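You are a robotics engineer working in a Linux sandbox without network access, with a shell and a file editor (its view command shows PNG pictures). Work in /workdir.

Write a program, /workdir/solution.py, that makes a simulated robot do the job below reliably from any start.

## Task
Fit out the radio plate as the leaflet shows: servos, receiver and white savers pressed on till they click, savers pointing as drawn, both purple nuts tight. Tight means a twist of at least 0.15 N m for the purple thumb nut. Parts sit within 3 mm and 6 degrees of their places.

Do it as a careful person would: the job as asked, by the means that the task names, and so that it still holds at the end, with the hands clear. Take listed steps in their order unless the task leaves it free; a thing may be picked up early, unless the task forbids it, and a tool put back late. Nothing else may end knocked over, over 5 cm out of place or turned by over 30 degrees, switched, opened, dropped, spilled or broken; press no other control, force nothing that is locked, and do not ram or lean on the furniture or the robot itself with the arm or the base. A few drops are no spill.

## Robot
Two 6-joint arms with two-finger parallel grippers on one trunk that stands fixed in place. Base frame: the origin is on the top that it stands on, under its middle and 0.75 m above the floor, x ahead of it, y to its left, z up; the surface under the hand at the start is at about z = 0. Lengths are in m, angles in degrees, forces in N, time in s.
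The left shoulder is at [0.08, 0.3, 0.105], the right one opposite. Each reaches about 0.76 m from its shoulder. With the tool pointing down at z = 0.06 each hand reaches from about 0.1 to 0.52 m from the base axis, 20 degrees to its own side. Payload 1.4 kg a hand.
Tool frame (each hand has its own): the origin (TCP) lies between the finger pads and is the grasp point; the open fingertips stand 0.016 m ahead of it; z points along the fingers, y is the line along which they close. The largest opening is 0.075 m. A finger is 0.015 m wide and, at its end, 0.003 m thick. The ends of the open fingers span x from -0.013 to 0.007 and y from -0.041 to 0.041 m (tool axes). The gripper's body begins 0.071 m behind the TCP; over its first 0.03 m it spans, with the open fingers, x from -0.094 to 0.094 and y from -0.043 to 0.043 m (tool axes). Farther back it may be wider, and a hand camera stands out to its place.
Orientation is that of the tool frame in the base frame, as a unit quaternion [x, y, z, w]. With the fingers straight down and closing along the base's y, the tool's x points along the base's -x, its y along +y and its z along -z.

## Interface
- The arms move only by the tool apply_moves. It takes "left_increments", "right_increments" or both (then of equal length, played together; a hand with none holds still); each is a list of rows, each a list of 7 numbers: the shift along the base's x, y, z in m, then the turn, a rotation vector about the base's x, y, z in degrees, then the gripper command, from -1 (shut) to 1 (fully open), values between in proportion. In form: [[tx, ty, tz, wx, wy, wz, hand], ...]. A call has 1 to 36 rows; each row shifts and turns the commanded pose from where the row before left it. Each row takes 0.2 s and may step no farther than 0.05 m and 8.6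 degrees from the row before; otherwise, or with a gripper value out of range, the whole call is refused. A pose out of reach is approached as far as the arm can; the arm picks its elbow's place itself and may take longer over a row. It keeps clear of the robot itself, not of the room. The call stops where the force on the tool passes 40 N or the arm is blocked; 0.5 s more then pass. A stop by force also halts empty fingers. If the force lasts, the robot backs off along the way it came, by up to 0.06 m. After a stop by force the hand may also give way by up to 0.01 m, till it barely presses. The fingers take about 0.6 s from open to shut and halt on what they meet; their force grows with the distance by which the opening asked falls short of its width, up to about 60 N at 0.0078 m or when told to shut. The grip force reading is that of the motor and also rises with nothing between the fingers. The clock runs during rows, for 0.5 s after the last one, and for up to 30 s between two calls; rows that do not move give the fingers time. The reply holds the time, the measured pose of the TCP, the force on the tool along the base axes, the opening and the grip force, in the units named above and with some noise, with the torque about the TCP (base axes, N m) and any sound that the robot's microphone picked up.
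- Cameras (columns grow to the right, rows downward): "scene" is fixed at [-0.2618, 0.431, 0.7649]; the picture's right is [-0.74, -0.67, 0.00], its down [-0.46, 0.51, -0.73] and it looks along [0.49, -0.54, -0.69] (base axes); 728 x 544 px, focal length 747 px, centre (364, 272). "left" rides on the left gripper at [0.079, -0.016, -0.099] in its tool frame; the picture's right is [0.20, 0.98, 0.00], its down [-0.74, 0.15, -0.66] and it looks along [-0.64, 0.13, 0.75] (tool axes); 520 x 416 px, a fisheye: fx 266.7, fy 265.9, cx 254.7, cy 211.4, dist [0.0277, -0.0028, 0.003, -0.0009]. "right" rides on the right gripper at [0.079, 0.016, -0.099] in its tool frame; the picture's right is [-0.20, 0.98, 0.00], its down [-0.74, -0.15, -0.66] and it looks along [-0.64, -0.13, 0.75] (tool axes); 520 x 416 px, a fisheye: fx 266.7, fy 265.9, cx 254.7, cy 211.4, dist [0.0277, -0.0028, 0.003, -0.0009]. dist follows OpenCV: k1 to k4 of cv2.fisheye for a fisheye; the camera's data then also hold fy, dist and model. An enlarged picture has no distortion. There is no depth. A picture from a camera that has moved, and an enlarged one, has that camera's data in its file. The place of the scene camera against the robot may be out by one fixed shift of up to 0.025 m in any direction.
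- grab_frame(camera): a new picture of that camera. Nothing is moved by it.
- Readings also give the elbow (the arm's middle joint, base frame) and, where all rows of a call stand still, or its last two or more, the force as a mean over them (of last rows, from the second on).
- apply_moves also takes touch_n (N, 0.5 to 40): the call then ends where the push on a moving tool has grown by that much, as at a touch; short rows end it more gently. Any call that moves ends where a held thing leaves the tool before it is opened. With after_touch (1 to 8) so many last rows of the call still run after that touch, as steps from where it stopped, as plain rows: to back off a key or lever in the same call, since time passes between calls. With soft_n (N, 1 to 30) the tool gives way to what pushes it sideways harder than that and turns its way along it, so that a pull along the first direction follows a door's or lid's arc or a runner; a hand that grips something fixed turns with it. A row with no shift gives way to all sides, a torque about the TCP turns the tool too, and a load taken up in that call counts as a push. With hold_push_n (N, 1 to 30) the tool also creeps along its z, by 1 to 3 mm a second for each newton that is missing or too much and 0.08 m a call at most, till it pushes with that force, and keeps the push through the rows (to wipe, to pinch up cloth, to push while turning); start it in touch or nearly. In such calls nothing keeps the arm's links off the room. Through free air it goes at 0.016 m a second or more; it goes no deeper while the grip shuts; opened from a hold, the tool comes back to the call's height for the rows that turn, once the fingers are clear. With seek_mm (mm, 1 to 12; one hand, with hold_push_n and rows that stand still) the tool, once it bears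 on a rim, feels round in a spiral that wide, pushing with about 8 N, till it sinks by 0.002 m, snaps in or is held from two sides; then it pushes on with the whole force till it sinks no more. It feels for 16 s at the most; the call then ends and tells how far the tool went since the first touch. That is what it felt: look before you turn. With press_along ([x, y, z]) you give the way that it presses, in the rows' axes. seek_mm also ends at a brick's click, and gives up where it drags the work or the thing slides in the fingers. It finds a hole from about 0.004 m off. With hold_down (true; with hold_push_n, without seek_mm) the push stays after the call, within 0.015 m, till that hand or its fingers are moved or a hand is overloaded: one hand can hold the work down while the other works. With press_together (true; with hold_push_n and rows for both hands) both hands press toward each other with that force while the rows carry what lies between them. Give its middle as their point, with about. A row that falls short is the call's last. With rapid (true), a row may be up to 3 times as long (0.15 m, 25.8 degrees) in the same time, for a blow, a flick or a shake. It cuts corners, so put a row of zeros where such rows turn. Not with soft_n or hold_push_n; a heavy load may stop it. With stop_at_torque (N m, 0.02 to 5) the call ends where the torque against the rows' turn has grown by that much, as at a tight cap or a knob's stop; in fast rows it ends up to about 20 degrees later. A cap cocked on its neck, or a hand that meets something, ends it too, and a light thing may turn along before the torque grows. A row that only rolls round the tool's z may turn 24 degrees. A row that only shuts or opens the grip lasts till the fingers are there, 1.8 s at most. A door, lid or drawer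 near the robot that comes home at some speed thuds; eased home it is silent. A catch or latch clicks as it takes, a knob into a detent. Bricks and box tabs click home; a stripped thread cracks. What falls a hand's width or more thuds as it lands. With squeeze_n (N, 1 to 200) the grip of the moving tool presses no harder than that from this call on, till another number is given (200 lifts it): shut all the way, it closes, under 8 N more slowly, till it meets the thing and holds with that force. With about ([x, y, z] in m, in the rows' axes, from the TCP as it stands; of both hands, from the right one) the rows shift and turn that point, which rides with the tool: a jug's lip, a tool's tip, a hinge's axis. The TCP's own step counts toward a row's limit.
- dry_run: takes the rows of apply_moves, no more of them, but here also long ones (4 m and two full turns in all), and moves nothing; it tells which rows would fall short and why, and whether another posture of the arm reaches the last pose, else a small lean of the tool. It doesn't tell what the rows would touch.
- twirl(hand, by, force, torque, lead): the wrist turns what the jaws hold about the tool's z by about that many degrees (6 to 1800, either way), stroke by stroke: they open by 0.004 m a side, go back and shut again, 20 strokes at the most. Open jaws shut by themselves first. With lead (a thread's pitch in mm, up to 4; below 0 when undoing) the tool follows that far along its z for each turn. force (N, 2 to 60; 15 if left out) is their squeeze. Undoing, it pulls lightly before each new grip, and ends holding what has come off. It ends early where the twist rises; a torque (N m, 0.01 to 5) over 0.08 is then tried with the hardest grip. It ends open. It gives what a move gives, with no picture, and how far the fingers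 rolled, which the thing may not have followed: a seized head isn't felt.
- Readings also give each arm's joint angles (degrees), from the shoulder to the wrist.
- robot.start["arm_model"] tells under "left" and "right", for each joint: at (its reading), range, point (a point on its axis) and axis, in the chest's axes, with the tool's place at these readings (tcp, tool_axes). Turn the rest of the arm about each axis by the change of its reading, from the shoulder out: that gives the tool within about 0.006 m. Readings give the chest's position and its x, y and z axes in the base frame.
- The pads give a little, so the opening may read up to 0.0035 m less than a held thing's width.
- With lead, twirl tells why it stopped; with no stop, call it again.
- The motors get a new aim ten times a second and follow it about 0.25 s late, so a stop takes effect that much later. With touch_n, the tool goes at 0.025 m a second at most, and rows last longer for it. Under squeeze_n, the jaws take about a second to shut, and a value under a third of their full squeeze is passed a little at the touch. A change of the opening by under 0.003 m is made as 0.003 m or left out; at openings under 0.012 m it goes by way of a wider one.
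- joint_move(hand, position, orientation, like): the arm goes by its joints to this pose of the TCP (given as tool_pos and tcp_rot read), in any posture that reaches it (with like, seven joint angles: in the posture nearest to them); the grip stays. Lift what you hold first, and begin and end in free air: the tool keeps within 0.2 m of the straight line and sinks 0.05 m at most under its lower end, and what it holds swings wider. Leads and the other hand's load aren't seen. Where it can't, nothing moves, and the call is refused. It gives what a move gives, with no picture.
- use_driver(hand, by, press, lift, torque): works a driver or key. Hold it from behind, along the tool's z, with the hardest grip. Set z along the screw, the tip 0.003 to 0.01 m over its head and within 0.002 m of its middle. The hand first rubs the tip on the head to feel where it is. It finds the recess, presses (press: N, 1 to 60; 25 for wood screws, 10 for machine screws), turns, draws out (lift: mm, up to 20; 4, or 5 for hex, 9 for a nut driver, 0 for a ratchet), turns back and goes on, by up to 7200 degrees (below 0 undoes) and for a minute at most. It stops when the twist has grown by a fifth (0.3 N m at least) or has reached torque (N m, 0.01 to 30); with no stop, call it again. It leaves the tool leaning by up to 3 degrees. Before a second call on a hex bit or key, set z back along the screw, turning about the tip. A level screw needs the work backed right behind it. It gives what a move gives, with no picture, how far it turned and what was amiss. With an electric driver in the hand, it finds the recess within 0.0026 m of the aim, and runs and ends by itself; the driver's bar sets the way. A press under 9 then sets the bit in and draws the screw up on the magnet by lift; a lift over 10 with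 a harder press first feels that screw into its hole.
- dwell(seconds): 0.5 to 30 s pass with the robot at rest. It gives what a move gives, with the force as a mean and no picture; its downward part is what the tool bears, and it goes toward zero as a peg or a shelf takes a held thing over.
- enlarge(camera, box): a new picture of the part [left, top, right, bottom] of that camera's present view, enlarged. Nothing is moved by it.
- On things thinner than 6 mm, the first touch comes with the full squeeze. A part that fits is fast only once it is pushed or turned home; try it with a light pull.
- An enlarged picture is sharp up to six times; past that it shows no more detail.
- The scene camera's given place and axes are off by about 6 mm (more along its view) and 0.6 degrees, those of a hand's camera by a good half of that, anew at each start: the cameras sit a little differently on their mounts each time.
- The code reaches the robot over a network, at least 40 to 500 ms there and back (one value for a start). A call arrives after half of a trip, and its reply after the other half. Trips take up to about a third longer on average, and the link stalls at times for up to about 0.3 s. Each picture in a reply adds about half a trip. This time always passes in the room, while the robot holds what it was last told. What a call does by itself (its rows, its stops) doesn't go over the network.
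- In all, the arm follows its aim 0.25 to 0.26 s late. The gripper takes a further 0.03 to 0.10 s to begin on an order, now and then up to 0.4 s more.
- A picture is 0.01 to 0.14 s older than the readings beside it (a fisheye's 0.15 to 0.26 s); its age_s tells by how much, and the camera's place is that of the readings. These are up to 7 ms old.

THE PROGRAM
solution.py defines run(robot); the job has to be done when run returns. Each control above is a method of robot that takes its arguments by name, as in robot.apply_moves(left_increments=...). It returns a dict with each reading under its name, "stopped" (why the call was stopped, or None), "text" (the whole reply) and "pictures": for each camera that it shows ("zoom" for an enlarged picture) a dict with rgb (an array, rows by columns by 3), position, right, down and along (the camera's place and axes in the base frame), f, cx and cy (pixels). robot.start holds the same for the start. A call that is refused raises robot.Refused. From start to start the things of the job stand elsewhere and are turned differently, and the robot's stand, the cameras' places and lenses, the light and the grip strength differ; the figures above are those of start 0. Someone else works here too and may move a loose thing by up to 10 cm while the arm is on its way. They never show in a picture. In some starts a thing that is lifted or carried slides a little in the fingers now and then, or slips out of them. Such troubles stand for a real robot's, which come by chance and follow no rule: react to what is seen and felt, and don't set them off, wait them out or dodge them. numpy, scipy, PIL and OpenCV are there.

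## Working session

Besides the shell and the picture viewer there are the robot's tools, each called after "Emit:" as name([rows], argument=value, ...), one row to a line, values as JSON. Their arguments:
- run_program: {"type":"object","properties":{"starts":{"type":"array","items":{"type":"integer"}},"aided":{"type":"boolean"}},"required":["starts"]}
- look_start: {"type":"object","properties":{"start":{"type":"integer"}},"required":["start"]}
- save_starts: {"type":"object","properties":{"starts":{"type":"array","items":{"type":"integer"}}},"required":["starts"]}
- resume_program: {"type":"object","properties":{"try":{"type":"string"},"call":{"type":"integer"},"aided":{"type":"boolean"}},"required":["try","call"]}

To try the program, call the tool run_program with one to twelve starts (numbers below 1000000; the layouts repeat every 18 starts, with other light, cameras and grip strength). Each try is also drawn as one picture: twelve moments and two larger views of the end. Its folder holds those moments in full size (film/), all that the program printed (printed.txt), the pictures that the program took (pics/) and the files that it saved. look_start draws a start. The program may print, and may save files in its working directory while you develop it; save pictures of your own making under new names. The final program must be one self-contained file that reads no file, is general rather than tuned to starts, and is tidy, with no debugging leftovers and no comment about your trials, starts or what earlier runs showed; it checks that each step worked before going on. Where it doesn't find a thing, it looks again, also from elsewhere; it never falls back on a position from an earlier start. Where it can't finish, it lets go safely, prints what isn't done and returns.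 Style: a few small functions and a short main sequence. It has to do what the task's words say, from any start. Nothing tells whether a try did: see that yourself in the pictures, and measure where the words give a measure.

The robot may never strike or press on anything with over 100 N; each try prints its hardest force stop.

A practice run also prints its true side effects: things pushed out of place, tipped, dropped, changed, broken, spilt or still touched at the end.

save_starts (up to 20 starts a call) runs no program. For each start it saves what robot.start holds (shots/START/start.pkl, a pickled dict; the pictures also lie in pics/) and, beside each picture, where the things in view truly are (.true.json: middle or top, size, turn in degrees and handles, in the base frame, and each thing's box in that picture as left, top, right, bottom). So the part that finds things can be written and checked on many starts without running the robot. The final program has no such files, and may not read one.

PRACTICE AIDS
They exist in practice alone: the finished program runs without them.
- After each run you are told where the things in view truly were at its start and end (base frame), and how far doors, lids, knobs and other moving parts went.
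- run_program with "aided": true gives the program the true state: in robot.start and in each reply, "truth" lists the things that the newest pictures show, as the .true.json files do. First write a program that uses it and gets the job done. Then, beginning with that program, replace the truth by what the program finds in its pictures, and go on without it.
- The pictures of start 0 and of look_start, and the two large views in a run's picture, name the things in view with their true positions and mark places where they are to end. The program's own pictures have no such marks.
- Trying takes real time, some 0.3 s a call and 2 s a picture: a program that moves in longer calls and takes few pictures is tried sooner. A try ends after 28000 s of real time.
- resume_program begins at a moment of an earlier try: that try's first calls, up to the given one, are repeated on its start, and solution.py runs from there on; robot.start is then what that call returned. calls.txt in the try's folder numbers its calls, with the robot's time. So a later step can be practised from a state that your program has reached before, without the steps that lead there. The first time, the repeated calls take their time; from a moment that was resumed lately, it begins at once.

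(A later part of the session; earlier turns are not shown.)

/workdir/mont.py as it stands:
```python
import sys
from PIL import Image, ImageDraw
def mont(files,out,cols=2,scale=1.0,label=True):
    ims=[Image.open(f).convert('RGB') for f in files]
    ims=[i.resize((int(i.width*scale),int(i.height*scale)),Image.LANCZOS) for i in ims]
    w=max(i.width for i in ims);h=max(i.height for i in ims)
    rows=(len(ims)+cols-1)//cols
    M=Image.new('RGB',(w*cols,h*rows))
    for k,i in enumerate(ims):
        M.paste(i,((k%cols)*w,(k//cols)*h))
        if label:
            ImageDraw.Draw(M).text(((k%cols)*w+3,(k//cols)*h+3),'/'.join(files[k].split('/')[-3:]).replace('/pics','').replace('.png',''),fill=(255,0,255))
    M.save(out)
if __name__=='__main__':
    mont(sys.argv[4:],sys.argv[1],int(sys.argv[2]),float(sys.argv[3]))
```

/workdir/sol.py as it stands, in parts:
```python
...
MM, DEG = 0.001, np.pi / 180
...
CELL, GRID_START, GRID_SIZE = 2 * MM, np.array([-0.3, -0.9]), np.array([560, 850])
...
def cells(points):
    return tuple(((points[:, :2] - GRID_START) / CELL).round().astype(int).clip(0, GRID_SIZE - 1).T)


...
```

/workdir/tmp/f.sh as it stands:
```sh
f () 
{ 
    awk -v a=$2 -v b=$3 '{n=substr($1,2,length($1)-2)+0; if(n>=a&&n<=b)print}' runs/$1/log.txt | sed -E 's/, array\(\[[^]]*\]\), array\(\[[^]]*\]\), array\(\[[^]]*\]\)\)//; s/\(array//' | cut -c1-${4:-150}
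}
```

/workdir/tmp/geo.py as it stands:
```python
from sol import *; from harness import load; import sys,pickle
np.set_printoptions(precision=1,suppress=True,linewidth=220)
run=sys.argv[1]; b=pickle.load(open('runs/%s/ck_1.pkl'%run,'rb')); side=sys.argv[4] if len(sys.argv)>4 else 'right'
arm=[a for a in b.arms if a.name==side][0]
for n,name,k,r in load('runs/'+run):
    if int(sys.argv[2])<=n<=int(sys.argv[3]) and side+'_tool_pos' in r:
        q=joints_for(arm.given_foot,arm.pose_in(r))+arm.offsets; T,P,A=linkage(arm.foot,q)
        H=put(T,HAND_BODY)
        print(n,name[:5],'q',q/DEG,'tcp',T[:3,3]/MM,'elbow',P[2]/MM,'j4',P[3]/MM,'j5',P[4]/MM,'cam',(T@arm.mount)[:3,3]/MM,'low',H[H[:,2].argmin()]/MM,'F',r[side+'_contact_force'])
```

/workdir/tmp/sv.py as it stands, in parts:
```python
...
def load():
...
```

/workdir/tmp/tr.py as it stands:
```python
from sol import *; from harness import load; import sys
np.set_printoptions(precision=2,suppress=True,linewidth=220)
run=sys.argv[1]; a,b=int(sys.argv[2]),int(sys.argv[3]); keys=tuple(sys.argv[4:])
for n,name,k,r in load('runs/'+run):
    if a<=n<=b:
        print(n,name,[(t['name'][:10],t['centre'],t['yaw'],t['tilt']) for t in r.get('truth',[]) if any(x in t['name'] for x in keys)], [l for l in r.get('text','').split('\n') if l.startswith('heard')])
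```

```bash
cd /workdir && . tmp/f.sh; f 044_start221 0 260 190 | grep -v -E "identify|FOUND" | head -150
```

```text
[0] STEP 1 t 0.0
[3] find_plate score 0.74/486 [ 382.5 -146.4   -6.6] 12.6s
[10] find_mount score 0.61/754 [ 79.   15.  -97.8] 6.3s
[12] see_plate score 0.71/509 ([-0.1, -0. ,  0. ,  0. ,  0. , -0. ]) 4.3s
[14] see_plate score 0.67/493 ([-0.7,  0.8, -1. ,  0.2,  0.1, -0.1]) 3.1s
[16] see_plate score 0.74/477 ([-0.5,  0.6,  0.1, -0. ,  0.1,  0.2]) 2.1s
[18] see_plate score 0.75/524 ([-0.7, -0.3, -0.2, -0.1,  0.1, -0.2]) 2.4s
[20] see_plate score 0.74/522 ([ 0.8, -0.7,  0.7, -0.2, -0.1, -0. ]) 2.7s
[22] see_plate score 0.73/464 ([ 0.1, -0.9, -0.4, -0.3, -0. , -0.1]) 2.6s
[42] CHECKPOINT 1
[42] STEP 2 t 80.0
[43] PLAN blue servo left -24 [10.  0.] [180.9 171.   10. ]
[49] find_mount score 0.70/741 [ 75.9 -15.2 -94.5] 10.0s
[52] see_plate score 0.68/486 ([-0. ,  0.1,  0. ,  0. ,  0. ,  0. ]) 3.3s
[54] see_plate score 0.67/462 ([ 1.8, -0.5, -0.3, -0.3, -0.4,  0.1]) 5.7s
[56] see_plate score 0.72/483 ([ 0.2,  0.2, -0.4,  0. ,  0.1,  0.1]) 3.1s
[58] see_plate score 0.66/452 ([-0.2, -0.8,  0.5, -0.1, -0.2, -0.1]) 2.5s
[60] see_plate score 0.71/498 ([-1. ,  0.1, -0.3,  0.1,  0.1, -0.4]) 2.0s
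[62] see_plate score 0.74/489 ([-0.7, -0.5, -0.1, -0.1,  0.4, -0.2]) 1.6s
[73] PLAN blue servo left -24 [10.  0.] [354.3 -21.3  10. ]
[74]   >> apply_moves left hand out of reach, approached as far as the arm can: row 23 (row 23: the arm would meet the other arm; short by 0.006 m and 1.0 degrees)
[75] SETBACK a move was cut short
[79]   >> apply_moves left hand out of reach, approached as far as the arm can: row 4 (row 4: the arm would meet the other arm; short by 0.004 m and 0.0 degrees)
[83] PLAN blue servo left -24 [10.  0.] [354.3 -21.3  10. ]
[84]   >> apply_moves left hand out of reach, approached as far as the arm can: row 19 (row 19: the arm would meet the other arm; short by 0.043 m and 8.0 degrees)
[85] SETBACK a move was cut short
[89]   >> apply_moves left hand out of reach, approached as far as the arm can: row 3 (row 3: the arm would meet the other arm; short by 0.005 m and 0.0 degrees)
[92] PLAN blue servo left -24 [10.  0.] [354.3 -21.3  10. ]
[93]   >> apply_moves left hand out of reach, approached as far as the arm can: row 19 (row 19: the arm would meet the other arm; short by 0.042 m and 8.0 degrees)
[94] SETBACK a move was cut short
[98]   >> apply_moves left hand out of reach, approached as far as the arm can: row 3 (row 3: the arm would meet the other arm; short by 0.005 m and 0.0 degrees)
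[101] PLAN blue servo right 24 [0. 0.] [334.3  58.7  10. ]
[103] loose blue servo 0.80 0.80 [-0. -0.  0.  0.  0.  0.]
[103] see_loose score 0.80/286 [ 159.4 -247.5   12.1] 2.5s
[105] lower -4.3001989782466135
[106] lower -4.098349737294657
[107] lower -3.8981898586700896
[110] see_held score 0.83/255 [-3.9  0.4  3.1 -1.7  0.1  0.3] 2.4s
[113] see_held score 0.81/257 [-0.1 -0.1  0.3 -0.2 -0.  -0.1] 1.3s
[119] PLAN blue servo left -45 [0. 0.] [ 160. -120.    0.]
[123] loose blue servo 0.62 0.30 [ -16.5   18.7    2.4 -157.1  -87.4    0.6]
[123] see_loose score 0.62/407 [334.8  64.2   8.9] 1.6s
[130] lower -18.977523449618133
[131] lower -13.497694104325015
[132]   >> apply_moves stopped in row 10 (left hand): the force on the tool passed its limit at 40 N (the readings are from after the stop); the commanded pose is now the measured one
[133] lower -20.503109617141735
[134] SETBACK the grasp missed
[140] PLAN blue servo left 40 [0. 0.] [200. -60.   0.]
[142] loose blue servo 0.79 0.79 [-0.  0.  0. -0.  0.  0.]
[142] see_loose score 0.79/390 [339.5  62.6   8.2] 2.0s
[144] lower -2.1943891243085925
[147] see_held score 0.86/354 [-2.4 -0.3  0.5  0.6 -0.3 -0.7] 1.8s
[148]   >> apply_moves stopped in row 5 (left hand): the held thing left the tool; the commanded pose is now the measured one
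[149] SETBACK a move was cut short
[157] PLAN blue servo right 12 [0. 0.] [349.  -19.1  10. ]
[159] loose blue servo 0.77 0.77 [-0.  0. -0.  0.  0. -0.]
[159] see_loose score 0.77/316 [369.8  78.2  15.4] 1.9s
[164] lower -2.8455839297519687
[165] lower 0.25817852044450473
[168] see_held score 0.72/230 [-0.5  0.4  0.1 -0.3  0.2 -2.1] 1.7s
[170] see_held score 0.71/212 [-0.  -0.   0.1 -0.2 -0.1 -0.1] 1.8s
[176] PLAN blue servo left -40 [0. 0.] [ 160. -120.    0.]
[179] loose blue servo 0.72 0.72 [0. 0. 0. 0. 0. 0.]
[179] see_loose score 0.72/406 [357.1  -9.2  11.2] 2.6s
[182] lower 0.12016949423450385
[185] see_held score 0.61/365 [ 1.7  0.4 -1.5 -0.4 -0.6 -0.5] 1.9s
[188] see_held score 0.73/368 [ 0.2 -0.1 -0.1 -0.   0.2  0.1] 1.8s
[194] PLAN blue servo right 0 [0. 0.] None
[197] loose blue servo 0.77 0.77 [-0. -0. -0. -0.  0. -0.]
[197] see_loose score 0.77/394 [ 159.2 -110.5   24.4] 1.5s
[200] lower 0.18140319153869822
[203] see_held score 0.71/269 [-0.1 -0.1  0.   0.3 -1.1 -0.2] 1.7s
[205] see_held score 0.68/269 [ 0.3  0.2 -0.2 -0.3  0.4 -0.1] 1.6s
[206] see_plate score 0.67/339 ([-0.6,  0.2,  0.1,  0.3,  0.2, -0.6]) 1.9s
[206] OFF blue ser [ 1.2 -3.1 82.4 -1.1 -0.   1. ] F [-4.4, -1.8, -3.1] de 0.0
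[209] see_held score 0.71/269 [ 0.2  0.  -0.5  0.  -0.5  0. ] 1.1s
[210] see_plate score 0.65/339 ([-0.4,  2.8,  0. ,  0.5,  0. ,  0. ]) 1.4s
[210] OFF blue ser [-0.8 -4.1 28.  -0.   0.5 -0.4] F [-0.3, -1.3, 1.4] de 0.0
[212] see_held score 0.69/269 [-0.2 -0.   0.1  0.  -0.2 -0. ] 1.6s
[213] see_plate score 0.66/356 ([-0.2,  2.1,  0.1,  0.5,  0. ,  0.1]) 1.5s
[213] OFF blue ser [ 0.1  0.5 28.4  0.1 -0.2  0.2] F [0.7, 0.2, 1.7] de 0.0
[215] see_held score 0.70/209 [ 1.   0.1 -0.6  0.1  1.   0.3] 1.9s
[216] see_plate score 0.65/349 ([-0. ,  1.4,  0.1,  0.4, -0. ,  0.1]) 2.0s
[216] OFF blue ser [ 0.2 -0.7 19.8 -1.1 -0.3 -0.1] F [0.6, -0.7, 1.6] de 0.0
[218]   >> apply_moves heard: snap
[218] press 12 [-0.3  0.1 -0.9 -0.4 -0.2  0. ] [0.9, -0.1, 7.0]
[220] CHECKPOINT 2
[220] STEP 3 t 583.7
[221] PLAN red servo left -40 [0. 0.] [160.  40.   0.]
[224] loose red servo 0.76 0.76 [-0.1  0.1  0.1  0.   0.  -0. ]
[224] see_loose score 0.76/405 [171.2  28.1   5.7] 1.7s
[227] lower 0.2794523183017698
[230] see_held score 0.71/367 [-0.2  0.  -1.1 -0.4  0.2  0.1] 2.5s
[232] see_held score 0.70/366 [-0.4  0.1  0.6  0.1  0.6 -0.1] 1.8s
[238] PLAN red servo right 0 [0. 0.] None
[241] loose red servo 0.61 0.62 [  1.   -0.7   1.6   1.   -0.6 180. ]
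[241] see_loose score 0.62/391 [163.   48.2  26.2] 2.2s
[243] lower -1.2070695179230915
[246] see_held score 0.70/269 [ 1.4  0.2 -1.  -0.3 -1.1  0.1] 1.4s
[248] see_held score 0.68/270 [ 0.3 -0.  -0.2  0.1  0.3 -0.3] 1.3s
[249] see_plate score 0.72/292 ([-0.5, -1.2,  0.9,  0.1,  0.1, -0.2]) 2.1s
[249] OFF red serv [ 1.  -0.1 83.7 -0.8 -0.6  0.5] F [0.1, -0.3, -1.9] de 0.0
[252] see_held score 0.73/269 [ 0.2 -0.1 -0.4 -0.1 -0.1 -0.1] 2.2s
[253] see_plate score 0.74/305 ([ 0.5,  1.6,  2.6,  0.4, -0.3,  0.1]) 2.6s
[253] OFF red serv [ 0.2 -3.2 27.9 -0.1  0.2 -0.1] F [0.5, -0.4, 1.0] de 0.0
[256] see_held score 0.70/269 [-0.3 -0.1  0.3 -0.  -0.3  0. ] 1.5s
[257] see_plate score 0.74/328 ([-0.2,  1. ,  0.2,  0.1,  0. ,  0.1]) 2.2s
[257] OFF red serv [ 0.2  0.5 29.9  0.6 -0.2  0.1] F [0.3, -0.4, 0.8] de 0.0
[259] see_held score 0.71/208 [ 0.8 -0.  -0.5  0.4  0.8  0.1] 1.7s
[260] see_plate score 0.75/320 ([-0.5,  0.8,  0.1,  0.2,  0.2,  0. ]) 2.3s
[260] OFF red serv [ 0.3 -0.4 20.1 -0.3 -0.7 -0. ] F [0.5, -0.3, 2.7] de 0.0
```

```bash
cd /workdir && ls runs/044_start221/ov | head -60 | tr '\n' ' '; ./py tmp/tr.py 044_start221 100 160 blue | cut -c1-200 | head -40; ./py tmp/geo.py 044_start221 119 135 left | cut -c1-200; python3 mont.py tmp/m.png 3 0.7 runs/044_start221/ov/0103* runs/044_start221/ov/0113* runs/044_start221/ov/0123* runs/044_start221/ov/0142* runs/044_start221/ov/0147* runs/044_start221/ov/0159*
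```

```text
0003_find_plate.jpg 0010_find_mount.jpg 0012_see_plate.jpg 0014_see_plate.jpg 0016_see_plate.jpg 0018_see_plate.jpg 0020_see_plate.jpg 0022_see_plate.jpg 0025_identify.jpg 0026_identify.jpg 0027_identify.jpg 0028_identify.jpg 0031_identify.jpg 0032_identify.jpg 0033_identify.jpg 0034_identify.jpg 0035_identify.jpg 0049_find_mount.jpg 0052_see_plate.jpg 0054_see_plate.jpg 0056_see_plate.jpg 0058_see_plate.jpg 0060_see_plate.jpg 0062_see_plate.jpg 0065_identify.jpg 0070_identify.jpg 0103_see_loose.jpg 0110_see_held.jpg 0113_see_held.jpg 0123_see_loose.jpg 0142_see_loose.jpg 0147_see_held.jpg 0157_identify.jpg 0159_see_loose.jpg 0168_see_held.jpg 0170_see_held.jpg 0179_see_loose.jpg 0185_see_held.jpg 0188_see_held.jpg 0197_see_loose.jpg 0203_see_held.jpg 0205_see_held.jpg 0206_see_plate.jpg 0209_see_held.jpg 0210_see_plate.jpg 0212_see_held.jpg 0213_see_plate.jpg 0215_see_held.jpg 0216_see_plate.jpg 0224_see_loose.jpg 0230_see_held.jpg 0232_see_held.jpg 0241_see_loose.jpg 0246_see_held.jpg 0248_see_held.jpg 0249_see_plate.jpg 0252_see_held.jpg 0253_see_plate.jpg 0256_see_held.jpg 0257_see_plate.jpg 100 apply_moves [('blue servo', [0.155, -0.254, 0.01], 55.0, 90)] []
101 grab_frame [('blue servo', [0.155, -0.254, 0.01], 55.0, 90)] []
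102 apply_moves [('blue servo', [0.155, -0.254, 0.01], 55.0, 90)] []
103 enlarge [('blue servo', [0.155, -0.254, 0.01], 55.0, 90)] []
104 apply_moves [('blue servo', [0.155, -0.254, 0.01], 55.0, 90)] []
105 apply_moves [('blue servo', [0.155, -0.254, 0.01], 55.0, 90)] []
106 apply_moves [('blue servo', [0.155, -0.254, 0.01], 55.0, 90)] []
107 apply_moves [('blue servo', [0.155, -0.254, 0.01], 55.0, 90)] []
108 apply_moves [('blue servo', [0.157, -0.258, 0.01], -18.0, 90)] []
109 apply_moves [('blue servo', [0.16, -0.256, 0.058], 23.0, 90)] []
110 enlarge [('blue servo', [0.16, -0.256, 0.058], 23.0, 90)] []
111 apply_moves [('blue servo', [0.336, 0.071, 0.056], -140.0, 88)] []
112 apply_moves [('blue servo', [0.337, 0.072, 0.057], -143.0, 88)] []
113 enlarge [('blue servo', [0.337, 0.072, 0.057], -143.0, 88)] []
114 apply_moves [('blue servo', [0.337, 0.067, 0.032], -148.0, 89)] []
115 apply_moves [('blue servo', [0.336, 0.066, 0.011], 146.0, 91)] []
116 joint_move [('blue servo', [0.336, 0.066, 0.011], 147.0, 91)] []
117 apply_moves [('blue servo', [0.335, 0.066, 0.01], -174.0, 90)] []
118 apply_moves [('blue servo', [0.335, 0.066, 0.01], -174.0, 90)] []
119 grab_frame [('blue servo', [0.335, 0.066, 0.01], -174.0, 90)] []
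120 apply_moves [('blue servo', [0.335, 0.066, 0.01], -174.0, 90)] []
121 apply_moves [('blue servo', [0.335, 0.066, 0.01], -174.0, 90)] []
122 apply_moves [('blue servo', [0.335, 0.066, 0.01], -174.0, 90)] []
123 enlarge [('blue servo', [0.335, 0.066, 0.01], -174.0, 90)] []
124 apply_moves [('blue servo', [0.335, 0.066, 0.01], -174.0, 90)] []
125 apply_moves [('blue servo', [0.335, 0.066, 0.01], -174.0, 90)] []
126 apply_moves [('blue servo', [0.335, 0.066, 0.01], -174.0, 90)] []
127 apply_moves [('blue servo', [0.335, 0.066, 0.01], -174.0, 90)] []
128 apply_moves [('blue servo', [0.335, 0.066, 0.01], -174.0, 90)] []
129 apply_moves [('blue servo', [0.335, 0.066, 0.01], -174.0, 90)] []
130 apply_moves [('blue servo', [0.336, 0.066, 0.01], 127.0, 90)] []
131 apply_moves [('blue servo', [0.336, 0.066, 0.01], 151.0, 90)] []
132 apply_moves [('blue servo', [0.337, 0.066, 0.01], 155.0, 90)] []
133 joint_move [('blue servo', [0.337, 0.066, 0.01], 133.0, 90)] []
134 apply_moves [('blue servo', [0.34, 0.064, 0.01], -176.0, 90)] []
135 apply_moves [('blue servo', [0.34, 0.064, 0.01], -176.0, 90)] []
136 apply_moves [('blue servo', [0.34, 0.064, 0.01], -176.0, 90)] []
137 joint_move [('blue servo', [0.34, 0.064, 0.01], -176.0, 90)] []
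138 apply_moves [('blue servo', [0.34, 0.064, 0.01], -176.0, 90)] []
139 apply_moves [('blue servo', [0.34, 0.064, 0.01], -176.0, 90)] []
120 apply q [ -0.1 -12.2  95.   77.5  89.9  -3. ] tcp [299.3 297.4 212.2] elbow [ 24.1 300.1 363. ] j4 [259.7 299.6 453.3] j5 [284.6 299.5 383.6] cam [191.8 277.7 280.1] low [172.2 322.2 266.5] F [1.1
121 apply q [ -0.1 -12.2  95.   77.5  89.9  -3. ] tcp [299.3 297.4 212.2] elbow [ 24.1 300.1 363. ] j4 [259.7 299.6 453.3] j5 [284.6 299.5 383.6] cam [191.8 277.7 280.1] low [172.2 322.2 266.5] F [0.6
122 apply q [-20.1  16.7 107.4  53.7 134.8  80.1] tcp [343.4 104.2  47.6] elbow [150.  267.  357.9] j4 [372.1 185.7 270.3] j5 [374.8 184.7 196.3] cam [358.2 230.9  64.5] low [403.3 231.1  41.7] F [-0.
124 apply q [-23.3  17.2 109.8  47.8 134.4  76.1] tcp [338.2  86.8  35. ] elbow [150.1 261.2 357.2] j4 [363.  169.5 257.8] j5 [369.2 166.8 184.1] cam [353.6 213.4  52.2] low [398.9 213.4  29.8] F [-0.
125 apply q [-23.4  17.2 109.8  47.6 134.3  76.2] tcp [338.3  86.5  34.5] elbow [150.2 261.  357.1] j4 [362.8 169.  257.4] j5 [369.1 166.3 183.7] cam [354.  213.   51.9] low [399.3 213.   29.5] F [-0.
126 apply q [-23.4  17.  110.2  46.6 134.3  75.9] tcp [340.2  85.8  34.7] elbow [149.  261.6 357.5] j4 [361.6 169.8 257.4] j5 [369.  166.6 183.8] cam [355.2 212.5  51.5] low [400.8 212.5  29.7] F [0.4
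127 apply q [-23.3  17.  110.1  47.6 134.4  76.1] tcp [337.2  87.3  34.6] elbow [149.3 261.6 357.4] j4 [362.  170.  257.4] j5 [368.2 167.3 183.7] cam [352.6 213.9  51.8] low [397.9 213.9  29.4] F [-1.
128 apply q [-23.2  17.1 110.   46.1 134.5  76.7] tcp [343.4  84.7  35.2] elbow [149.6 261.5 357.4] j4 [362.4 170.2 257.5] j5 [370.4 166.7 184. ] cam [359.1 211.4  51. ] low [405.1 210.8  30. ] F [-0.
129 apply q [-23.   17.2 110.   47.2 134.7  76.9] tcp [340.3  86.9  34.5] elbow [150.4 261.6 357.1] j4 [363.4 171.  256.8] j5 [370.  168.2 183.1] cam [356.2 213.5  50.7] low [401.7 213.1  28.7] F [-1.
130 apply q [-23.1  17.1 110.5  43.3 134.   75.5] tcp [351.1  83.2  33.4] elbow [149.8 261.6 357.3] j4 [362.  171.  255.5] j5 [372.8 166.4 182.4] cam [364.1 210.2  49. ] low [410.5 210.4  29.1] F [-0.
131 apply q [-23.1  17.6 111.1  43.2 134.   75.6] tcp [348.3  84.9  28.1] elbow [151.7 260.9 356.7] j4 [362.3 171.3 250.5] j5 [372.  167.2 177.3] cam [361.6 211.8  44.3] low [407.8 212.1  23.8] F [0.3
132 apply q [-23.2  16.8 110.8  42.7 134.   75.3] tcp [351.7  82.5  34.3] elbow [148.3 262.1 357.8] j4 [360.5 171.2 256.1] j5 [372.  166.2 183.2] cam [364.5 209.6  49.6] low [411.1 209.7  30.1] F [-0.
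133 joint q [-23.2  16.7 110.8  42.7 134.1  75.3] tcp [351.8  82.2  34.8] elbow [148.1 262.2 357.9] j4 [360.3 171.2 256.5] j5 [372.  166.2 183.5] cam [364.6 209.3  49.8] low [411.3 209.4  30.4] F [-0.
134 apply q [-23.2  16.7 110.7  42.7 134.1  75.5] tcp [351.8  82.1  34.9] elbow [148.1 262.2 357.9] j4 [360.4 171.2 256.5] j5 [372.  166.2 183.6] cam [364.8 209.2  49.9] low [411.5 209.2  30.5] F [0.1
135 apply q [-23.2  16.6 110.9  42.5 134.1  75.3] tcp [351.9  82.1  35. ] elbow [147.8 262.4 358. ] j4 [360.  171.4 256.5] j5 [371.8 166.3 183.6] cam [364.7 209.3  49.9] low [411.3 209.3  30.5] F [0.1
```

View /workdir/tmp/m.png

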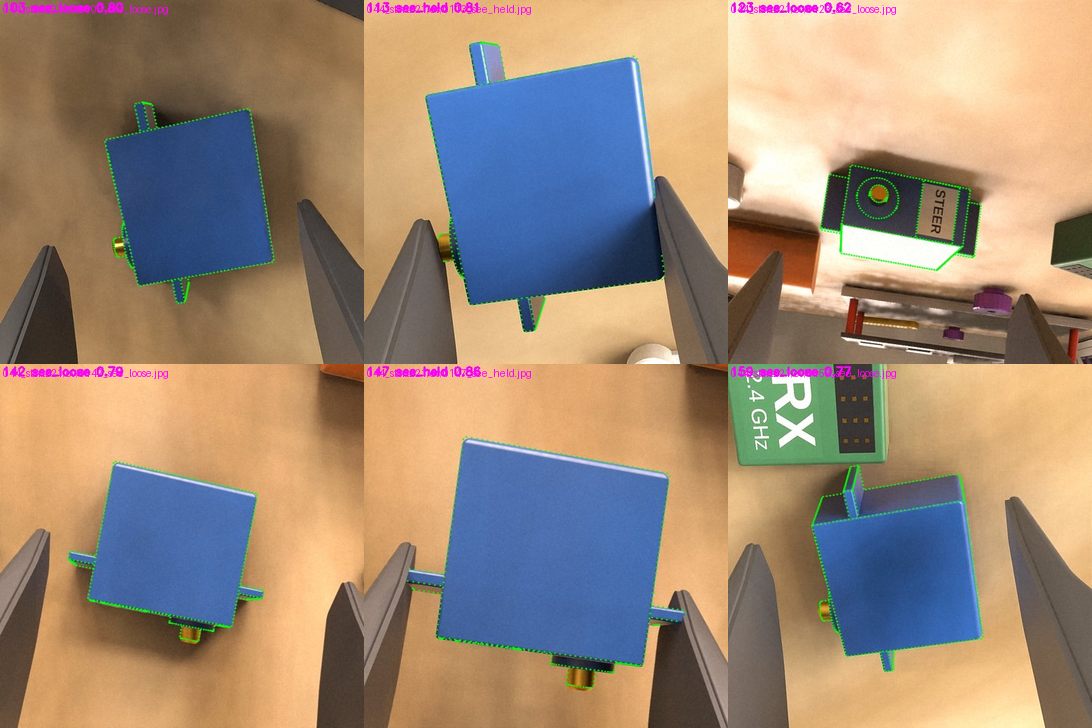

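```bash
cd /workdir && cat tmp/tr.py | head -30; ./py tmp/tr.py 044_start221 119 119 "" | cut -c1-1500; ls runs/044_start221 runs/044_start221/pics | head -40; python3 mont.py tmp/m.png 2 1 runs/044_start221/map.png $(ls runs/044_start221/pics/*scene*.png | head -1)
```

```text
from sol import *; from harness import load; import sys
np.set_printoptions(precision=2,suppress=True,linewidth=220)
run=sys.argv[1]; a,b=int(sys.argv[2]),int(sys.argv[3]); keys=tuple(sys.argv[4:])
for n,name,k,r in load('runs/'+run):
    if a<=n<=b:
        print(n,name,[(t['name'][:10],t['centre'],t['yaw'],t['tilt']) for t in r.get('truth',[]) if any(x in t['name'] for x in keys)], [l for l in r.get('text','').split('\n') if l.startswith('heard')])
119 grab_frame [('radio plat', [0.36, -0.177, 0.045], -7.0, 0), ('orange bat', [0.259, 0.005, 0.015], 75.0, 0), ('yellow bat', [0.269, -0.325, 0.004], -80.0, 0), ('blue servo', [0.335, 0.066, 0.01], -174.0, 90), ('white serv', [0.508, 0.143, 0.006], -149.0, 0), ('red servo', [0.164, 0.027, 0.01], -117.0, 90), ('white serv', [0.269, 0.067, 0.006], -15.0, 0), ('green rece', [0.412, 0.06, 0.009], 144.0, 0), ('purple thu', [0.357, -0.321, 0.008], 139.0, 0), ('purple thu', [0.381, -0.079, 0.008], -14.0, 0), ('intake tru', [0.359, 0.219, 0.021], -90.0, 0), ('intake tru', [0.355, 0.271, 0.021], -90.0, 0), ('cylinder h', [0.274, 0.3, 0.017], -90.0, 0), ('intake tru', [0.359, 0.323, 0.021], -90.0, 0), ('intake tru', [0.355, 0.375, 0.021], -90.0, 0), ('brass thum', [0.42, 0.295, 0.008], -90.0, 0)] []
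runs/044_start221:
calls.txt
ck_1.pkl
ck_10.pkl
ck_11.pkl
ck_2.pkl
ck_3.pkl
ck_4.pkl
ck_5.pkl
ck_6.pkl
ck_7.pkl
ck_8.pkl
ck_9.pkl
film
film.png
fits.pkl
log.pkl
log.txt
map.png
ov
pics
printed.txt
solution.py

runs/044_start221/pics:
000_left.json
000_left.png
000_right.json
000_right.png
000_scene.json
000_scene.png
001_scene.json
001_scene.png
002_zoom.json
002_zoom.png
004_zoom.json
004_zoom.png
005_scene.json
005_scene.png
007_zoom.json
```

View /workdir/tmp/m.png

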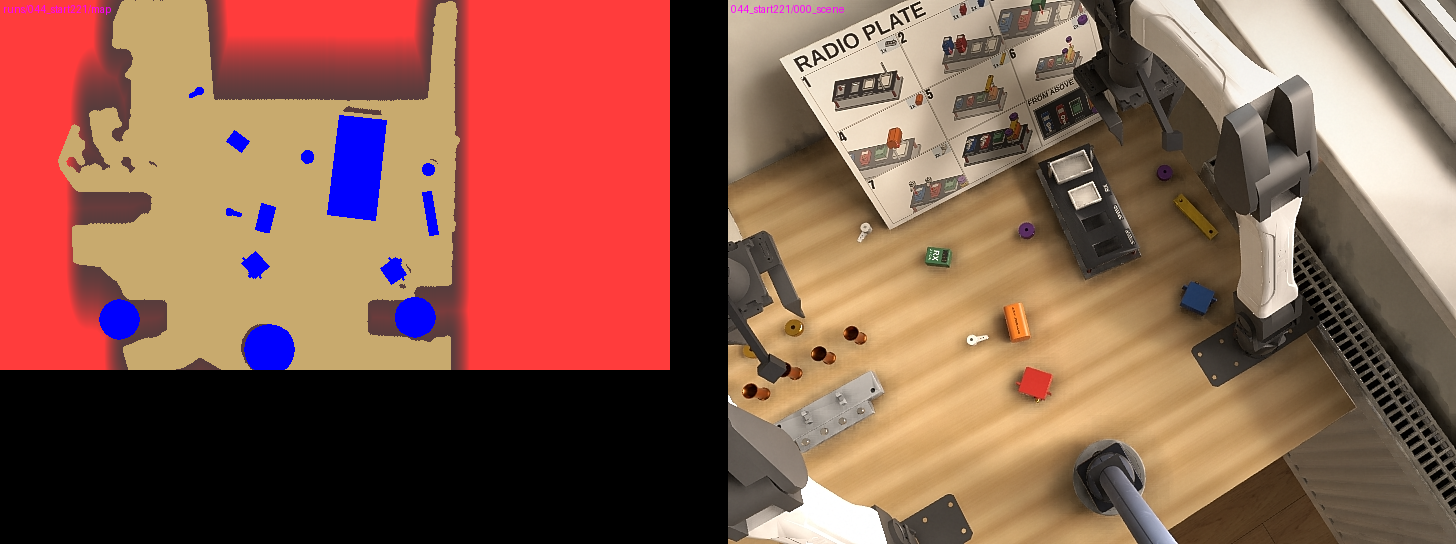

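```bash
cd /workdir && cat tmp/all18.txt; cat tmp/plansim.py; cat > tmp/props.py <<'E'
from sol import *; from harness import load; import sys
OWN=('radio','orange','yellow','blue s','red s','white s','green r','purple t')
for run in sys.argv[1:]:
    seen={}; own=[]
    for n,name,k,r in load('runs/'+run):
        T=r.get('truth',[])
        if T:
            pr=[t for t in T if not t['name'].startswith(OWN)]
            if len(pr)>len(seen): seen=pr
            if not own: own=[t['centre'] for t in T if t['name'].startswith(OWN)]
        if n>40: break
    own=np.array(own)
    print(run,int(run.split('start')[1])%18,'own y %.2f..%.2f x %.2f..%.2f'%(own[:,1].min(),own[:,1].max(),own[:,0].min(),own[:,0].max()),[(t['name'][:10],*np.round(np.array(t['centre'])*100).astype(int).tolist()) for t in seen])
E
./py tmp/props.py $(cat tmp/all18.txt) | cut -c1-330
```

```text
038_start90
038_start73
037_start74
041_start219
041_start220
041_start221
038_start96
041_start223
041_start224
041_start225
041_start208
041_start209
037_start84
041_start229
038_start86
041_start231
041_start214
037_start89
"""Plans the whole job offline on saved benches."""
from sol import *; import sol,pickle,time,glob,sys
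from harness import load
sol.say=lambda *a:None; sol.SceneCamera=Camera
np.set_printoptions(precision=0,suppress=True,linewidth=220,floatmode='fixed')
PL=[(-74,0,16),(-30,0,16),(14,0,43.5),(66,0,43.5),(66,0,72.5),(66,35,80.5),(66,-35,80.5),(-74,-10,56),(-30,-10,56)]
class R: pass
def bench(d):
    old=pickle.load(open(d+'/ck_1.pkl','rb')); r=R(); r.start=pickle.load(open('shots/0/start.pkl','rb'))
    b=Bench(r,[servo("blue"), servo("red"), receiver(), battery(), bar(), nut(), nut(), saver(), saver()])
    b.bare=old.bare; b.state[-3:]=old.state[-3:]
    for p,q in zip(b.parts,old.parts):
        p.pose=q.pose
        if p.pose is not None: p.pose[2,3]-=put(p.pose,p.shape.hull)[:,2].min()
    b.arms[0].calibrated=True
    return b
def sim(b,verbose=False):
    out=[]
    for part,pl in zip(b.parts,PL):
        place=in_plate(*pl); s=''
        if part.pose is None or norm(part.middle[:2])>.76: out.append('?'); continue
        for k in range(6):
            o=b.obstacles(part)
            try: arm,g,lean,stop=plan(b.arms,part,b.plate@place,o)
            except Setback: s+='NOWAY@%s'%(part.middle[:2]/MM); break
            c1=stance_cost(arm,askew(arm,part.pose@g.pose,*lean),g,o,.03)
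            c2=stance_cost(arm,stop@g.pose,g,o,.03) if stop is not None else min(stance_cost(arm,T@g.pose,g,o,part.entry+.015) for T in part.twins(b.plate@place))
            s+='%s%d/%d%s(%.0f,%.0f)'%(arm.name[0],g.width/MM,g.tilt,'+%d,%d'%tuple(lean) if lean.any() else '',c1,c2)
            if stop is None: break
            s+='>'; part.pose=stop
        if 'nut' in part.name: s+=' st%d'%(3*max(len(stroke_for(b,a,part,place,inv(g.pose))) for a in b.arms for g in part.grasps[:3]))
        part.place=place; out.append(s)
    return out
if __name__=='__main__':
    for d in sorted(sum((glob.glob('runs/%s*'%r) for r in sys.argv[1:]),[])):
        if glob.glob(d+'/ck_1.pkl'): print(int(d.split('start')[1])%18,' | '.join(sim(bench(d))),flush=True)
038_start90 0 own y -0.33..0.07 x 0.07..0.38 [('intake tru', 36, 27, 2), ('intake tru', 36, 32, 2), ('brass thum', 42, 30, 1), ('intake tru', 36, 22, 2), ('brass thum', 42, 36, 1), ('intake tru', 36, 38, 2)]
038_start73 1 own y -0.33..0.07 x 0.19..0.40 [('intake tru', 36, 27, 2), ('intake tru', 36, 32, 2), ('brass thum', 42, 30, 1), ('intake tru', 36, 22, 2), ('brass thum', 42, 36, 1), ('intake tru', 36, 38, 2)]
037_start74 2 own y -0.34..0.11 x 0.08..0.39 [('brass thum', 37, 31, 1), ('brass thum', 37, 24, 1), ('intake tru', 31, 27, 2), ('intake tru', 30, 32, 2), ('intake tru', 30, 22, 2), ('intake tru', 31, 17, 2)]
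041_start219 3 own y -0.37..0.05 x 0.11..0.48 [('intake tru', 41, 27, 2), ('intake tru', 40, 32, 2), ('intake tru', 40, 22, 2), ('brass thum', 47, 31, 1), ('cylinder h', 32, 25, 2), ('brass thum', 47, 24, 1)]
041_start220 4 own y -0.33..0.10 x 0.11..0.56 [('intake tru', 41, 27, 2), ('intake tru', 40, 32, 2), ('intake tru', 40, 22, 2), ('brass thum', 47, 31, 1), ('cylinder h', 32, 25, 2), ('brass thum', 47, 24, 1)]
041_start221 5 own y -0.33..0.14 x 0.15..0.51 [('intake tru', 36, 27, 2), ('intake tru', 36, 32, 2), ('brass thum', 42, 30, 1), ('intake tru', 36, 22, 2), ('brass thum', 42, 36, 1), ('intake tru', 36, 38, 2)]
038_start96 6 own y -0.29..0.21 x 0.10..0.46 [('intake tru', 36, 27, 2), ('brass thum', 42, 30, 1), ('intake tru', 36, 32, 2), ('brass thum', 42, 36, 1), ('intake tru', 36, 22, 2), ('intake tru', 36, 38, 2)]
041_start223 7 own y -0.35..0.07 x 0.20..0.46 [('intake tru', 41, 27, 2), ('intake tru', 40, 32, 2), ('intake tru', 40, 22, 2), ('brass thum', 47, 31, 1), ('cylinder h', 32, 25, 2), ('brass thum', 47, 24, 1)]
041_start224 8 own y -0.59..-0.16 x 0.16..0.48 [('camshaft', 45, 27, 2), ('engine cra', 34, 27, 7), ('crankshaft', 49, 27, 2), ('wooden sha', 47, 27, 2), ('intake tru', 40, 12, 2), ('brass thum', 47, 11, 1), ('cam cover', 47, 48, 1)]
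041_start225 9 own y -0.47..0.07 x 0.09..0.50 [('intake tru', 40, 22, 2), ('camshaft', 45, 37, 2), ('engine cra', 34, 37, 7), ('crankshaft', 49, 37, 2), ('brass thum', 47, 21, 1), ('intake tru', 41, 17, 2)]
041_start208 10 own y -0.33..0.10 x 0.19..0.45 [('intake tru', 41, 27, 2), ('intake tru', 40, 32, 2), ('intake tru', 40, 22, 2), ('brass thum', 47, 31, 1), ('cylinder h', 32, 25, 2), ('brass thum', 47, 24, 1)]
041_start209 11 own y -0.28..0.21 x 0.16..0.46 [('intake tru', 36, 27, 2), ('intake tru', 36, 32, 2), ('brass thum', 42, 30, 1), ('intake tru', 36, 22, 2), ('brass thum', 42, 36, 1), ('intake tru', 36, 38, 2)]
037_start84 12 own y -0.35..0.08 x 0.18..0.49 [('intake tru', 41, 27, 2), ('intake tru', 40, 32, 2), ('intake tru', 40, 22, 2), ('brass thum', 47, 31, 1), ('cylinder h', 32, 25, 2), ('brass thum', 47, 24, 1)]
041_start229 13 own y -0.31..0.06 x 0.18..0.50 [('intake tru', 41, 27, 2), ('intake tru', 40, 32, 2), ('intake tru', 40, 22, 2), ('brass thum', 47, 31, 1), ('cylinder h', 32, 25, 2), ('brass thum', 47, 24, 1)]
038_start86 14 own y -0.41..0.05 x 0.17..0.51 [('intake tru', 40, 28, 2), ('intake tru', 41, 22, 2), ('brass thum', 47, 26, 1), ('intake tru', 40, 17, 2), ('cylinder h', 32, 20, 2), ('brass thum', 47, 20, 1)]
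041_start231 15 own y -0.37..0.08 x 0.14..0.49 [('intake tru', 41, 27, 2), ('intake tru', 40, 32, 2), ('intake tru', 40, 22, 2), ('brass thum', 47, 31, 1), ('cylinder h', 32, 25, 2), ('brass thum', 47, 24, 1)]
041_start214 16 own y -0.28..0.18 x 0.17..0.39 [('intake tru', 36, 27, 2), ('intake tru', 36, 32, 2), ('brass thum', 42, 30, 1), ('brass thum', 42, 36, 1), ('intake tru', 36, 22, 2), ('intake tru', 36, 38, 2)]
037_start89 17 own y -0.35..0.10 x 0.13..0.47 [('intake tru', 41, 27, 2), ('intake tru', 40, 32, 2), ('intake tru', 40, 22, 2), ('brass thum', 47, 31, 1), ('cylinder h', 32, 25, 2), ('brass thum', 47, 24, 1)]
```

```bash
cd /workdir && cat > tmp/props2.py <<'E'
from sol import *; from harness import load; import sys,pickle,glob,os,sol
OWN=('radio','orange','yellow','blue s','red s','white s','green r','purple t')
for d in sorted(sum((glob.glob('runs/%s*'%r) for r in sys.argv[1:]),[])):
    cks=sorted(glob.glob(d+'/ck_*.pkl'),key=lambda s:int(s.split('_')[-1][:-4]))
    if not cks: continue
    b=pickle.load(open(cks[-1],'rb'))
    seen={}
    for n,name,k,r in load(d):
        T=r.get('truth',[])
        pr=[t for t in T if not t['name'].startswith(OWN)]
        if len(pr)>len(seen): seen=pr
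        if n>40: break
    dist=distance_transform_edt(b.bare,sampling=CELL)
    # map frame vs truth: use plate offset
    pt=[t for t in T if t['name'].startswith('radio')]
    print(d[5:],b.arms[1].calibrated,[(int(t['centre'][1]*100),int(dist[cells(np.array([t['centre']]))][0]/MM)) for t in sorted(seen,key=lambda t:t['centre'][1]) if t['name'].startswith(('intake','cylin'))])
E
./py tmp/props2.py 044 041 038 | cut -c1-200
```

```text
038_start73 True [(21, 0), (27, 6), (32, 0), (37, 2)]
038_start80 True [(12, 2), (49, 0)]
038_start82 True [(22, 20), (25, 0), (27, 0), (32, 0)]
038_start85 True [(22, 0), (25, 0), (27, 0), (32, 0)]
038_start86 True [(17, 0), (20, 0), (22, 0), (27, 0)]
038_start87 True [(22, 2), (25, 0), (27, 4), (32, 4)]
038_start90 False [(21, 0), (27, 0), (32, 0), (37, 0)]
038_start93 True [(22, 2), (25, 0), (27, 2), (32, 2)]
038_start94 True [(22, 0), (25, 0), (27, 0), (32, 0)]
038_start96 True [(21, 48), (27, 2), (32, 0), (37, 6)]
038_start97 True [(22, 4), (25, 0), (27, 2), (32, 2)]
038_start99 False [(22, 4)]
041_start206 False [(12, 10)]
041_start208 True [(22, 2), (25, 0), (27, 0), (32, 4)]
041_start209 True [(21, 0), (27, 0), (32, 0), (37, 0)]
041_start214 True [(21, 0), (27, 0), (32, 0), (37, 0)]
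041_start219 True [(22, 2), (25, 0), (27, 4), (32, 4)]
041_start220 True [(22, 0), (25, 0), (27, 0), (32, 0)]
041_start221 True [(21, 7), (27, 2), (32, 0), (37, 4)]
041_start223 True [(22, 2), (25, 0), (27, 2), (32, 2)]
041_start224 False [(12, 5)]
041_start225 True [(17, 17), (22, 0)]
041_start229 False [(22, 0), (25, 0), (27, 2), (32, 2)]
041_start231 False [(22, 2), (25, 0), (27, 2), (32, 0)]
044_start219 True [(22, 2), (25, 0), (27, 2), (32, 2)]
044_start221 True [(21, 50), (27, 2), (32, 4), (37, 4)]
044_start224 True [(12, 39)]
044_start231 False [(22, 2), (25, 0), (27, 0), (32, 0)]
044_start234 False [(21, 0), (27, 0), (32, 0), (37, 0)]
044_start235 True [(21, 5), (27, 5), (32, 4), (37, 6)]
044_start237 False [(22, 0), (25, 0), (27, 0), (32, 2)]
044_start239 True [(21, 4), (27, 0), (32, 0), (37, 0)]
044_start245 True [(21, 4), (27, 2), (32, 2), (37, 0)]
044_start246 False [(22, 0), (25, 0), (27, 0), (32, 0)]
044_start247 False [(22, 8), (25, 0), (27, 2), (32, 0)]
044_start251 False [(22, 2), (25, 0), (27, 6), (32, 8)]
```

```bash
cd /workdir && cat tmp/slips.py; ./py tmp/slips.py 2>&1 | tail -40 | cut -c1-260; grep -l "left the tool" runs/*/log.txt | wc -l; ls -d runs/03[1-9]* runs/04* | wc -l
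```

```text
from sol import *; from harness import load; import sys,pickle,re,glob,os
np.set_printoptions(precision=0,suppress=True,linewidth=220)
for run in sorted(glob.glob('runs/03[1-9]*')+glob.glob('runs/0[4-9]*')):
    if not os.path.exists(run+'/log.pkl'): continue
    L=[e for e in load(run) if not e[1].startswith('note')]
    for i,(n,name,k,r) in enumerate(L):
        if 'left the tool' in r.get('text',''):
            side='right' if 'right hand' in r['stopped'] or 'right_increments' in k else 'left'
            j=i
            while j>0 and not (L[j][1]=='apply_moves' and L[j][2].get(side+'_increments',[[1]*7])[-1][-1]>-0.99 and side+'_increments' in L[j][2]): j-=1
            g=[e for e in L[j+1:i+1] if e[1]=='apply_moves'][0]
            T0={t['name']+str(t['centre']):t for t in g[3].get('truth',[])}
            later=[e for e in L[i:i+25] if e[3].get('truth')]
            near=min(g[3].get('truth',[{'name':'?','centre':[0,0,0]}]),key=lambda t:norm(np.subtract(t['centre'],g[3][side+'_tool_pos'])))
            ends=[(t['centre'],t['tilt']) for e in later for t in e[3]['truth'] if t['name']==near['name']]
            print(run[5:],n,near['name'],near['centre'],'dt %.1f'%(r['t']-g[3]['t']),'moved',(np.array(r[side+'_tool_pos'])-g[3][side+'_tool_pos'])/MM,'w',g[3][side+'_width'],r[side+'_width'],'->',ends[-2:])
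034_start54 124 red servo [0.244, 0.058, 0.022] dt 5.8 moved [-42. -69.  73.] w 0.019 0.0 -> [([0.242, 0.056, 0.01], 90), ([0.242, 0.056, 0.01], 90)]
037_start73 230 orange battery pack [0.304, -0.206, 0.015] dt 2.3 moved [ 1.  0. 32.] w 0.0283 0.0 -> [([0.128, -0.011, 0.105], 89), ([0.126, 0.021, 0.077], 89)]
037_start80 431 orange battery pack [0.357, -0.12, 0.058] dt 2.8 moved [-0. -1. 28.] w 0.0283 0.0 -> [([0.357, -0.119, 0.058], 0), ([0.357, -0.119, 0.058], 0)]
037_start82 285 orange battery pack [0.186, -0.293, 0.015] dt 5.5 moved [54.  6. 75.] w 0.0283 0.0 -> [([0.27, -0.149, 0.111], 90), ([0.27, -0.149, 0.111], 90)]
037_start87 178 red servo [0.228, -0.185, 0.01] dt 6.2 moved [-34. -14.  65.] w 0.053 0.0 -> [([0.357, 0.082, 0.011], 91), ([0.357, 0.081, 0.01], 90)]
038_start73 146 red servo [0.187, -0.216, 0.01] dt 2.2 moved [ 2. -0. 29.] w 0.0528 0.0 -> [([0.318, 0.149, 0.022], 0), ([0.318, 0.149, 0.022], 0)]
Traceback (most recent call last):
  File "/workdir/tmp/slips.py", line 11, in <module>
    g=[e for e in L[j+1:i+1] if e[1]=='apply_moves'][0]
      ~~~~~~~~~~~~~~~~~~~~~~~~~~~~~~~~~~~~~~~~~~~~~~^^^
IndexError: list index out of range
15
102
```

```bash
cd /workdir && . tmp/f.sh; f 044_start224 40 235 170 | grep -v -E "identify|FOUND|see_plate|lower|OFF" | head -90; python3 mont.py tmp/m.png 3 0.7 runs/044_start224/ov/0044* runs/044_start224/ov/0067* runs/044_start224/ov/0075* runs/044_start224/ov/0185* runs/044_start224/ov/0210* runs/044_start224/ov/0222*
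```

```text
[41] CHECKPOINT 1
[41] STEP 2 t 67.7
[42] PLAN blue servo right 40 [0. 0.] [220.  20.   0.]
[44] loose blue servo 0.68 0.80 [  0.1   0.    0.1  10.1 179.4   1.1]
[44] see_loose score 0.80/376 FAILED 1.9s
[44] SETBACK it does not lie as it did
[50] PLAN blue servo right 0 [0. 0.] [261.3 -74.3  10. ]
[52] loose blue servo 0.80 0.79 [-0.  -0.   0.   0.1 -0.   0. ]
[52] see_loose score 0.80/390 [ 334.6 -390.5    9.9] 2.1s
[57] see_held score 0.74/362 [-2.5 -0.1  0.5 -0.2  0.6  0.2] 1.7s
[59] see_held score 0.72/362 [-0.1 -0.1  0.5 -0.   0.9  0.1] 1.4s
[65] PLAN blue servo right -45 [0. 0.] [220.  20.   0.]
[67] loose blue servo 0.43 0.46 [-28.3  -8.5  -2.3 -41.1 174.4   0.9]
[67] see_loose score 0.46/286 FAILED 3.0s
[67] SETBACK it does not lie as it did
[73] PLAN blue servo right 0 [0. 0.] [214.3  41.3  10. ]
[75] loose blue servo 0.57 0.81 [ 37.   10.1   0.1 -47.6 173.4  -0.5]
[75] see_loose score 0.81/313 FAILED 2.2s
[75] SETBACK it does not lie as it did
[81] PLAN blue servo left 40 [0. 0.] [180. -40.   0.]
[87] find_mount score 0.67/745 [ 74.  -16.1 -95.4] 11.4s
[112] PLAN blue servo left 40 [0. 0.] [180. -40.   0.]
[114] loose blue servo 0.66 0.66 [ 0.1 -0.3 -0.3 -1.  -0.3  0.1]
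[114] see_loose score 0.66/381 [242.4 -87.    9.7] 1.5s
[122] see_held score 0.61/373 [ 0.4 -0.1  2.6  0.1 -0.  -0.7] 1.2s
[124] see_held score 0.63/376 [-0.2 -0.1  0.2  0.3 -0.9  0.2] 1.3s
[130] PLAN blue servo right 0 [0. 0.] None
[133] loose blue servo 0.66 0.65 [ 0.1 -0.3 -0.3 -0.5  0.1 -0.4]
[133] see_loose score 0.66/385 [180.5 -31.3  24.6] 2.2s
[139] see_held score 0.62/289 [ 0.2  0.4 -1.9 -1.1  0.6 -0.2] 1.7s
[141] see_held score 0.62/289 [ 0.   0.1  0.  -0.1  0.  -0.1] 1.0s
[146] see_held score 0.63/286 [-0.  -0.1  0.   0.2 -0.   0.1] 1.1s
[150] see_held score 0.66/287 [ 0.  -0.  -0.  -0.  -0.1  0.1] 1.2s
[153] see_held score 0.70/241 [ 2.3  0.3 -2.1  0.5  1.1  0. ] 1.3s
[157] see_held score 0.63/295 [-0.1 -0.3  0.1  0.4 -0.1  0.1] 1.6s
[160] see_held score 0.62/295 [ 0.  -0.  -0.   0.1  0.   0. ] 1.4s
[164] see_held score 0.63/294 [ 0.1 -0.1 -0.1  0.   0.   0.2] 2.1s
[167] see_held score 0.71/241 [ 0.   0.3  0.  -0.3  0.  -0.3] 1.4s
[170] press 12 [ 0.  -0.1 -0.5 -0.1  0.1  0.1] [-1.3, -1.2, 8.9]
[171] see_held score 0.69/229 [ 0.1  0.1 -0.  -0.2  0.1 -0.1] 1.0s
[173] press 18 [ 0.   0.1  0.  -0.   0.  -0. ] [-1.7, -1.3, 7.6]
[174] press 24 [-0.  -0.   0.1 -0.   0.  -0. ] [0.3, -0.4, 9.7]
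[180]   >> apply_moves heard: snap
[180] press 18 [ 0.1 -0.  -1.2 -0.1  0.1 -0.1] [1.0, -2.3, 7.5]
[182] CHECKPOINT 2
[182] STEP 3 t 388.8
[183] PLAN red servo right -12 [0. 0.] [185.7 121.3  10. ]
[185] loose red servo 0.73 0.85 [   0.1    0.    -0.1 -110.5  141.9    0.7]
[185] see_loose score 0.85/312 FAILED 1.6s
[185] SETBACK it does not lie as it did
[191] PLAN red servo right 0 [0. 0.] [185.7 121.3  10. ]
[193] loose red servo 0.82 0.82 [ 0.  0.  0. -0.  0. -0.]
[193] see_loose score 0.82/314 [ 461.4 -197.5   10.1] 2.0s
[200] see_held score 0.81/193 [ 0.1  0.1  1.   0.3  0.7 -0.6] 1.1s
[202] see_held score 0.80/193 [ 0.1  0.1 -0.3  0.1  0.5  0.1] 1.1s
[208] PLAN red servo right -45 [0. 0.] [ 380. -500.    0.]
[210] loose red servo 0.20 0.24 [-18.2 -34.3  -2.5   0.6   0.  119.9]
[210] see_loose score 0.24/271 FAILED 1.6s
[210] SETBACK it does not lie as it did
[220] PLAN red servo right -40 [0. 0.] [ 380. -500.    0.]
[222] loose red servo 0.21 0.27 [-11.    2.5   0.1  -0.1   0.1  14.6]
[222] see_loose score 0.27/377 FAILED 1.6s
[222] SETBACK it does not lie as it did
[232] PLAN red servo right 0 [0. 0.] [160.9 -51.   10. ]
[234] loose red servo 0.82 0.82 [ 0. -0. -0.  0. -0. -0.]
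[234] see_loose score 0.82/313 [182.3  99.7  16. ] 2.3s
```

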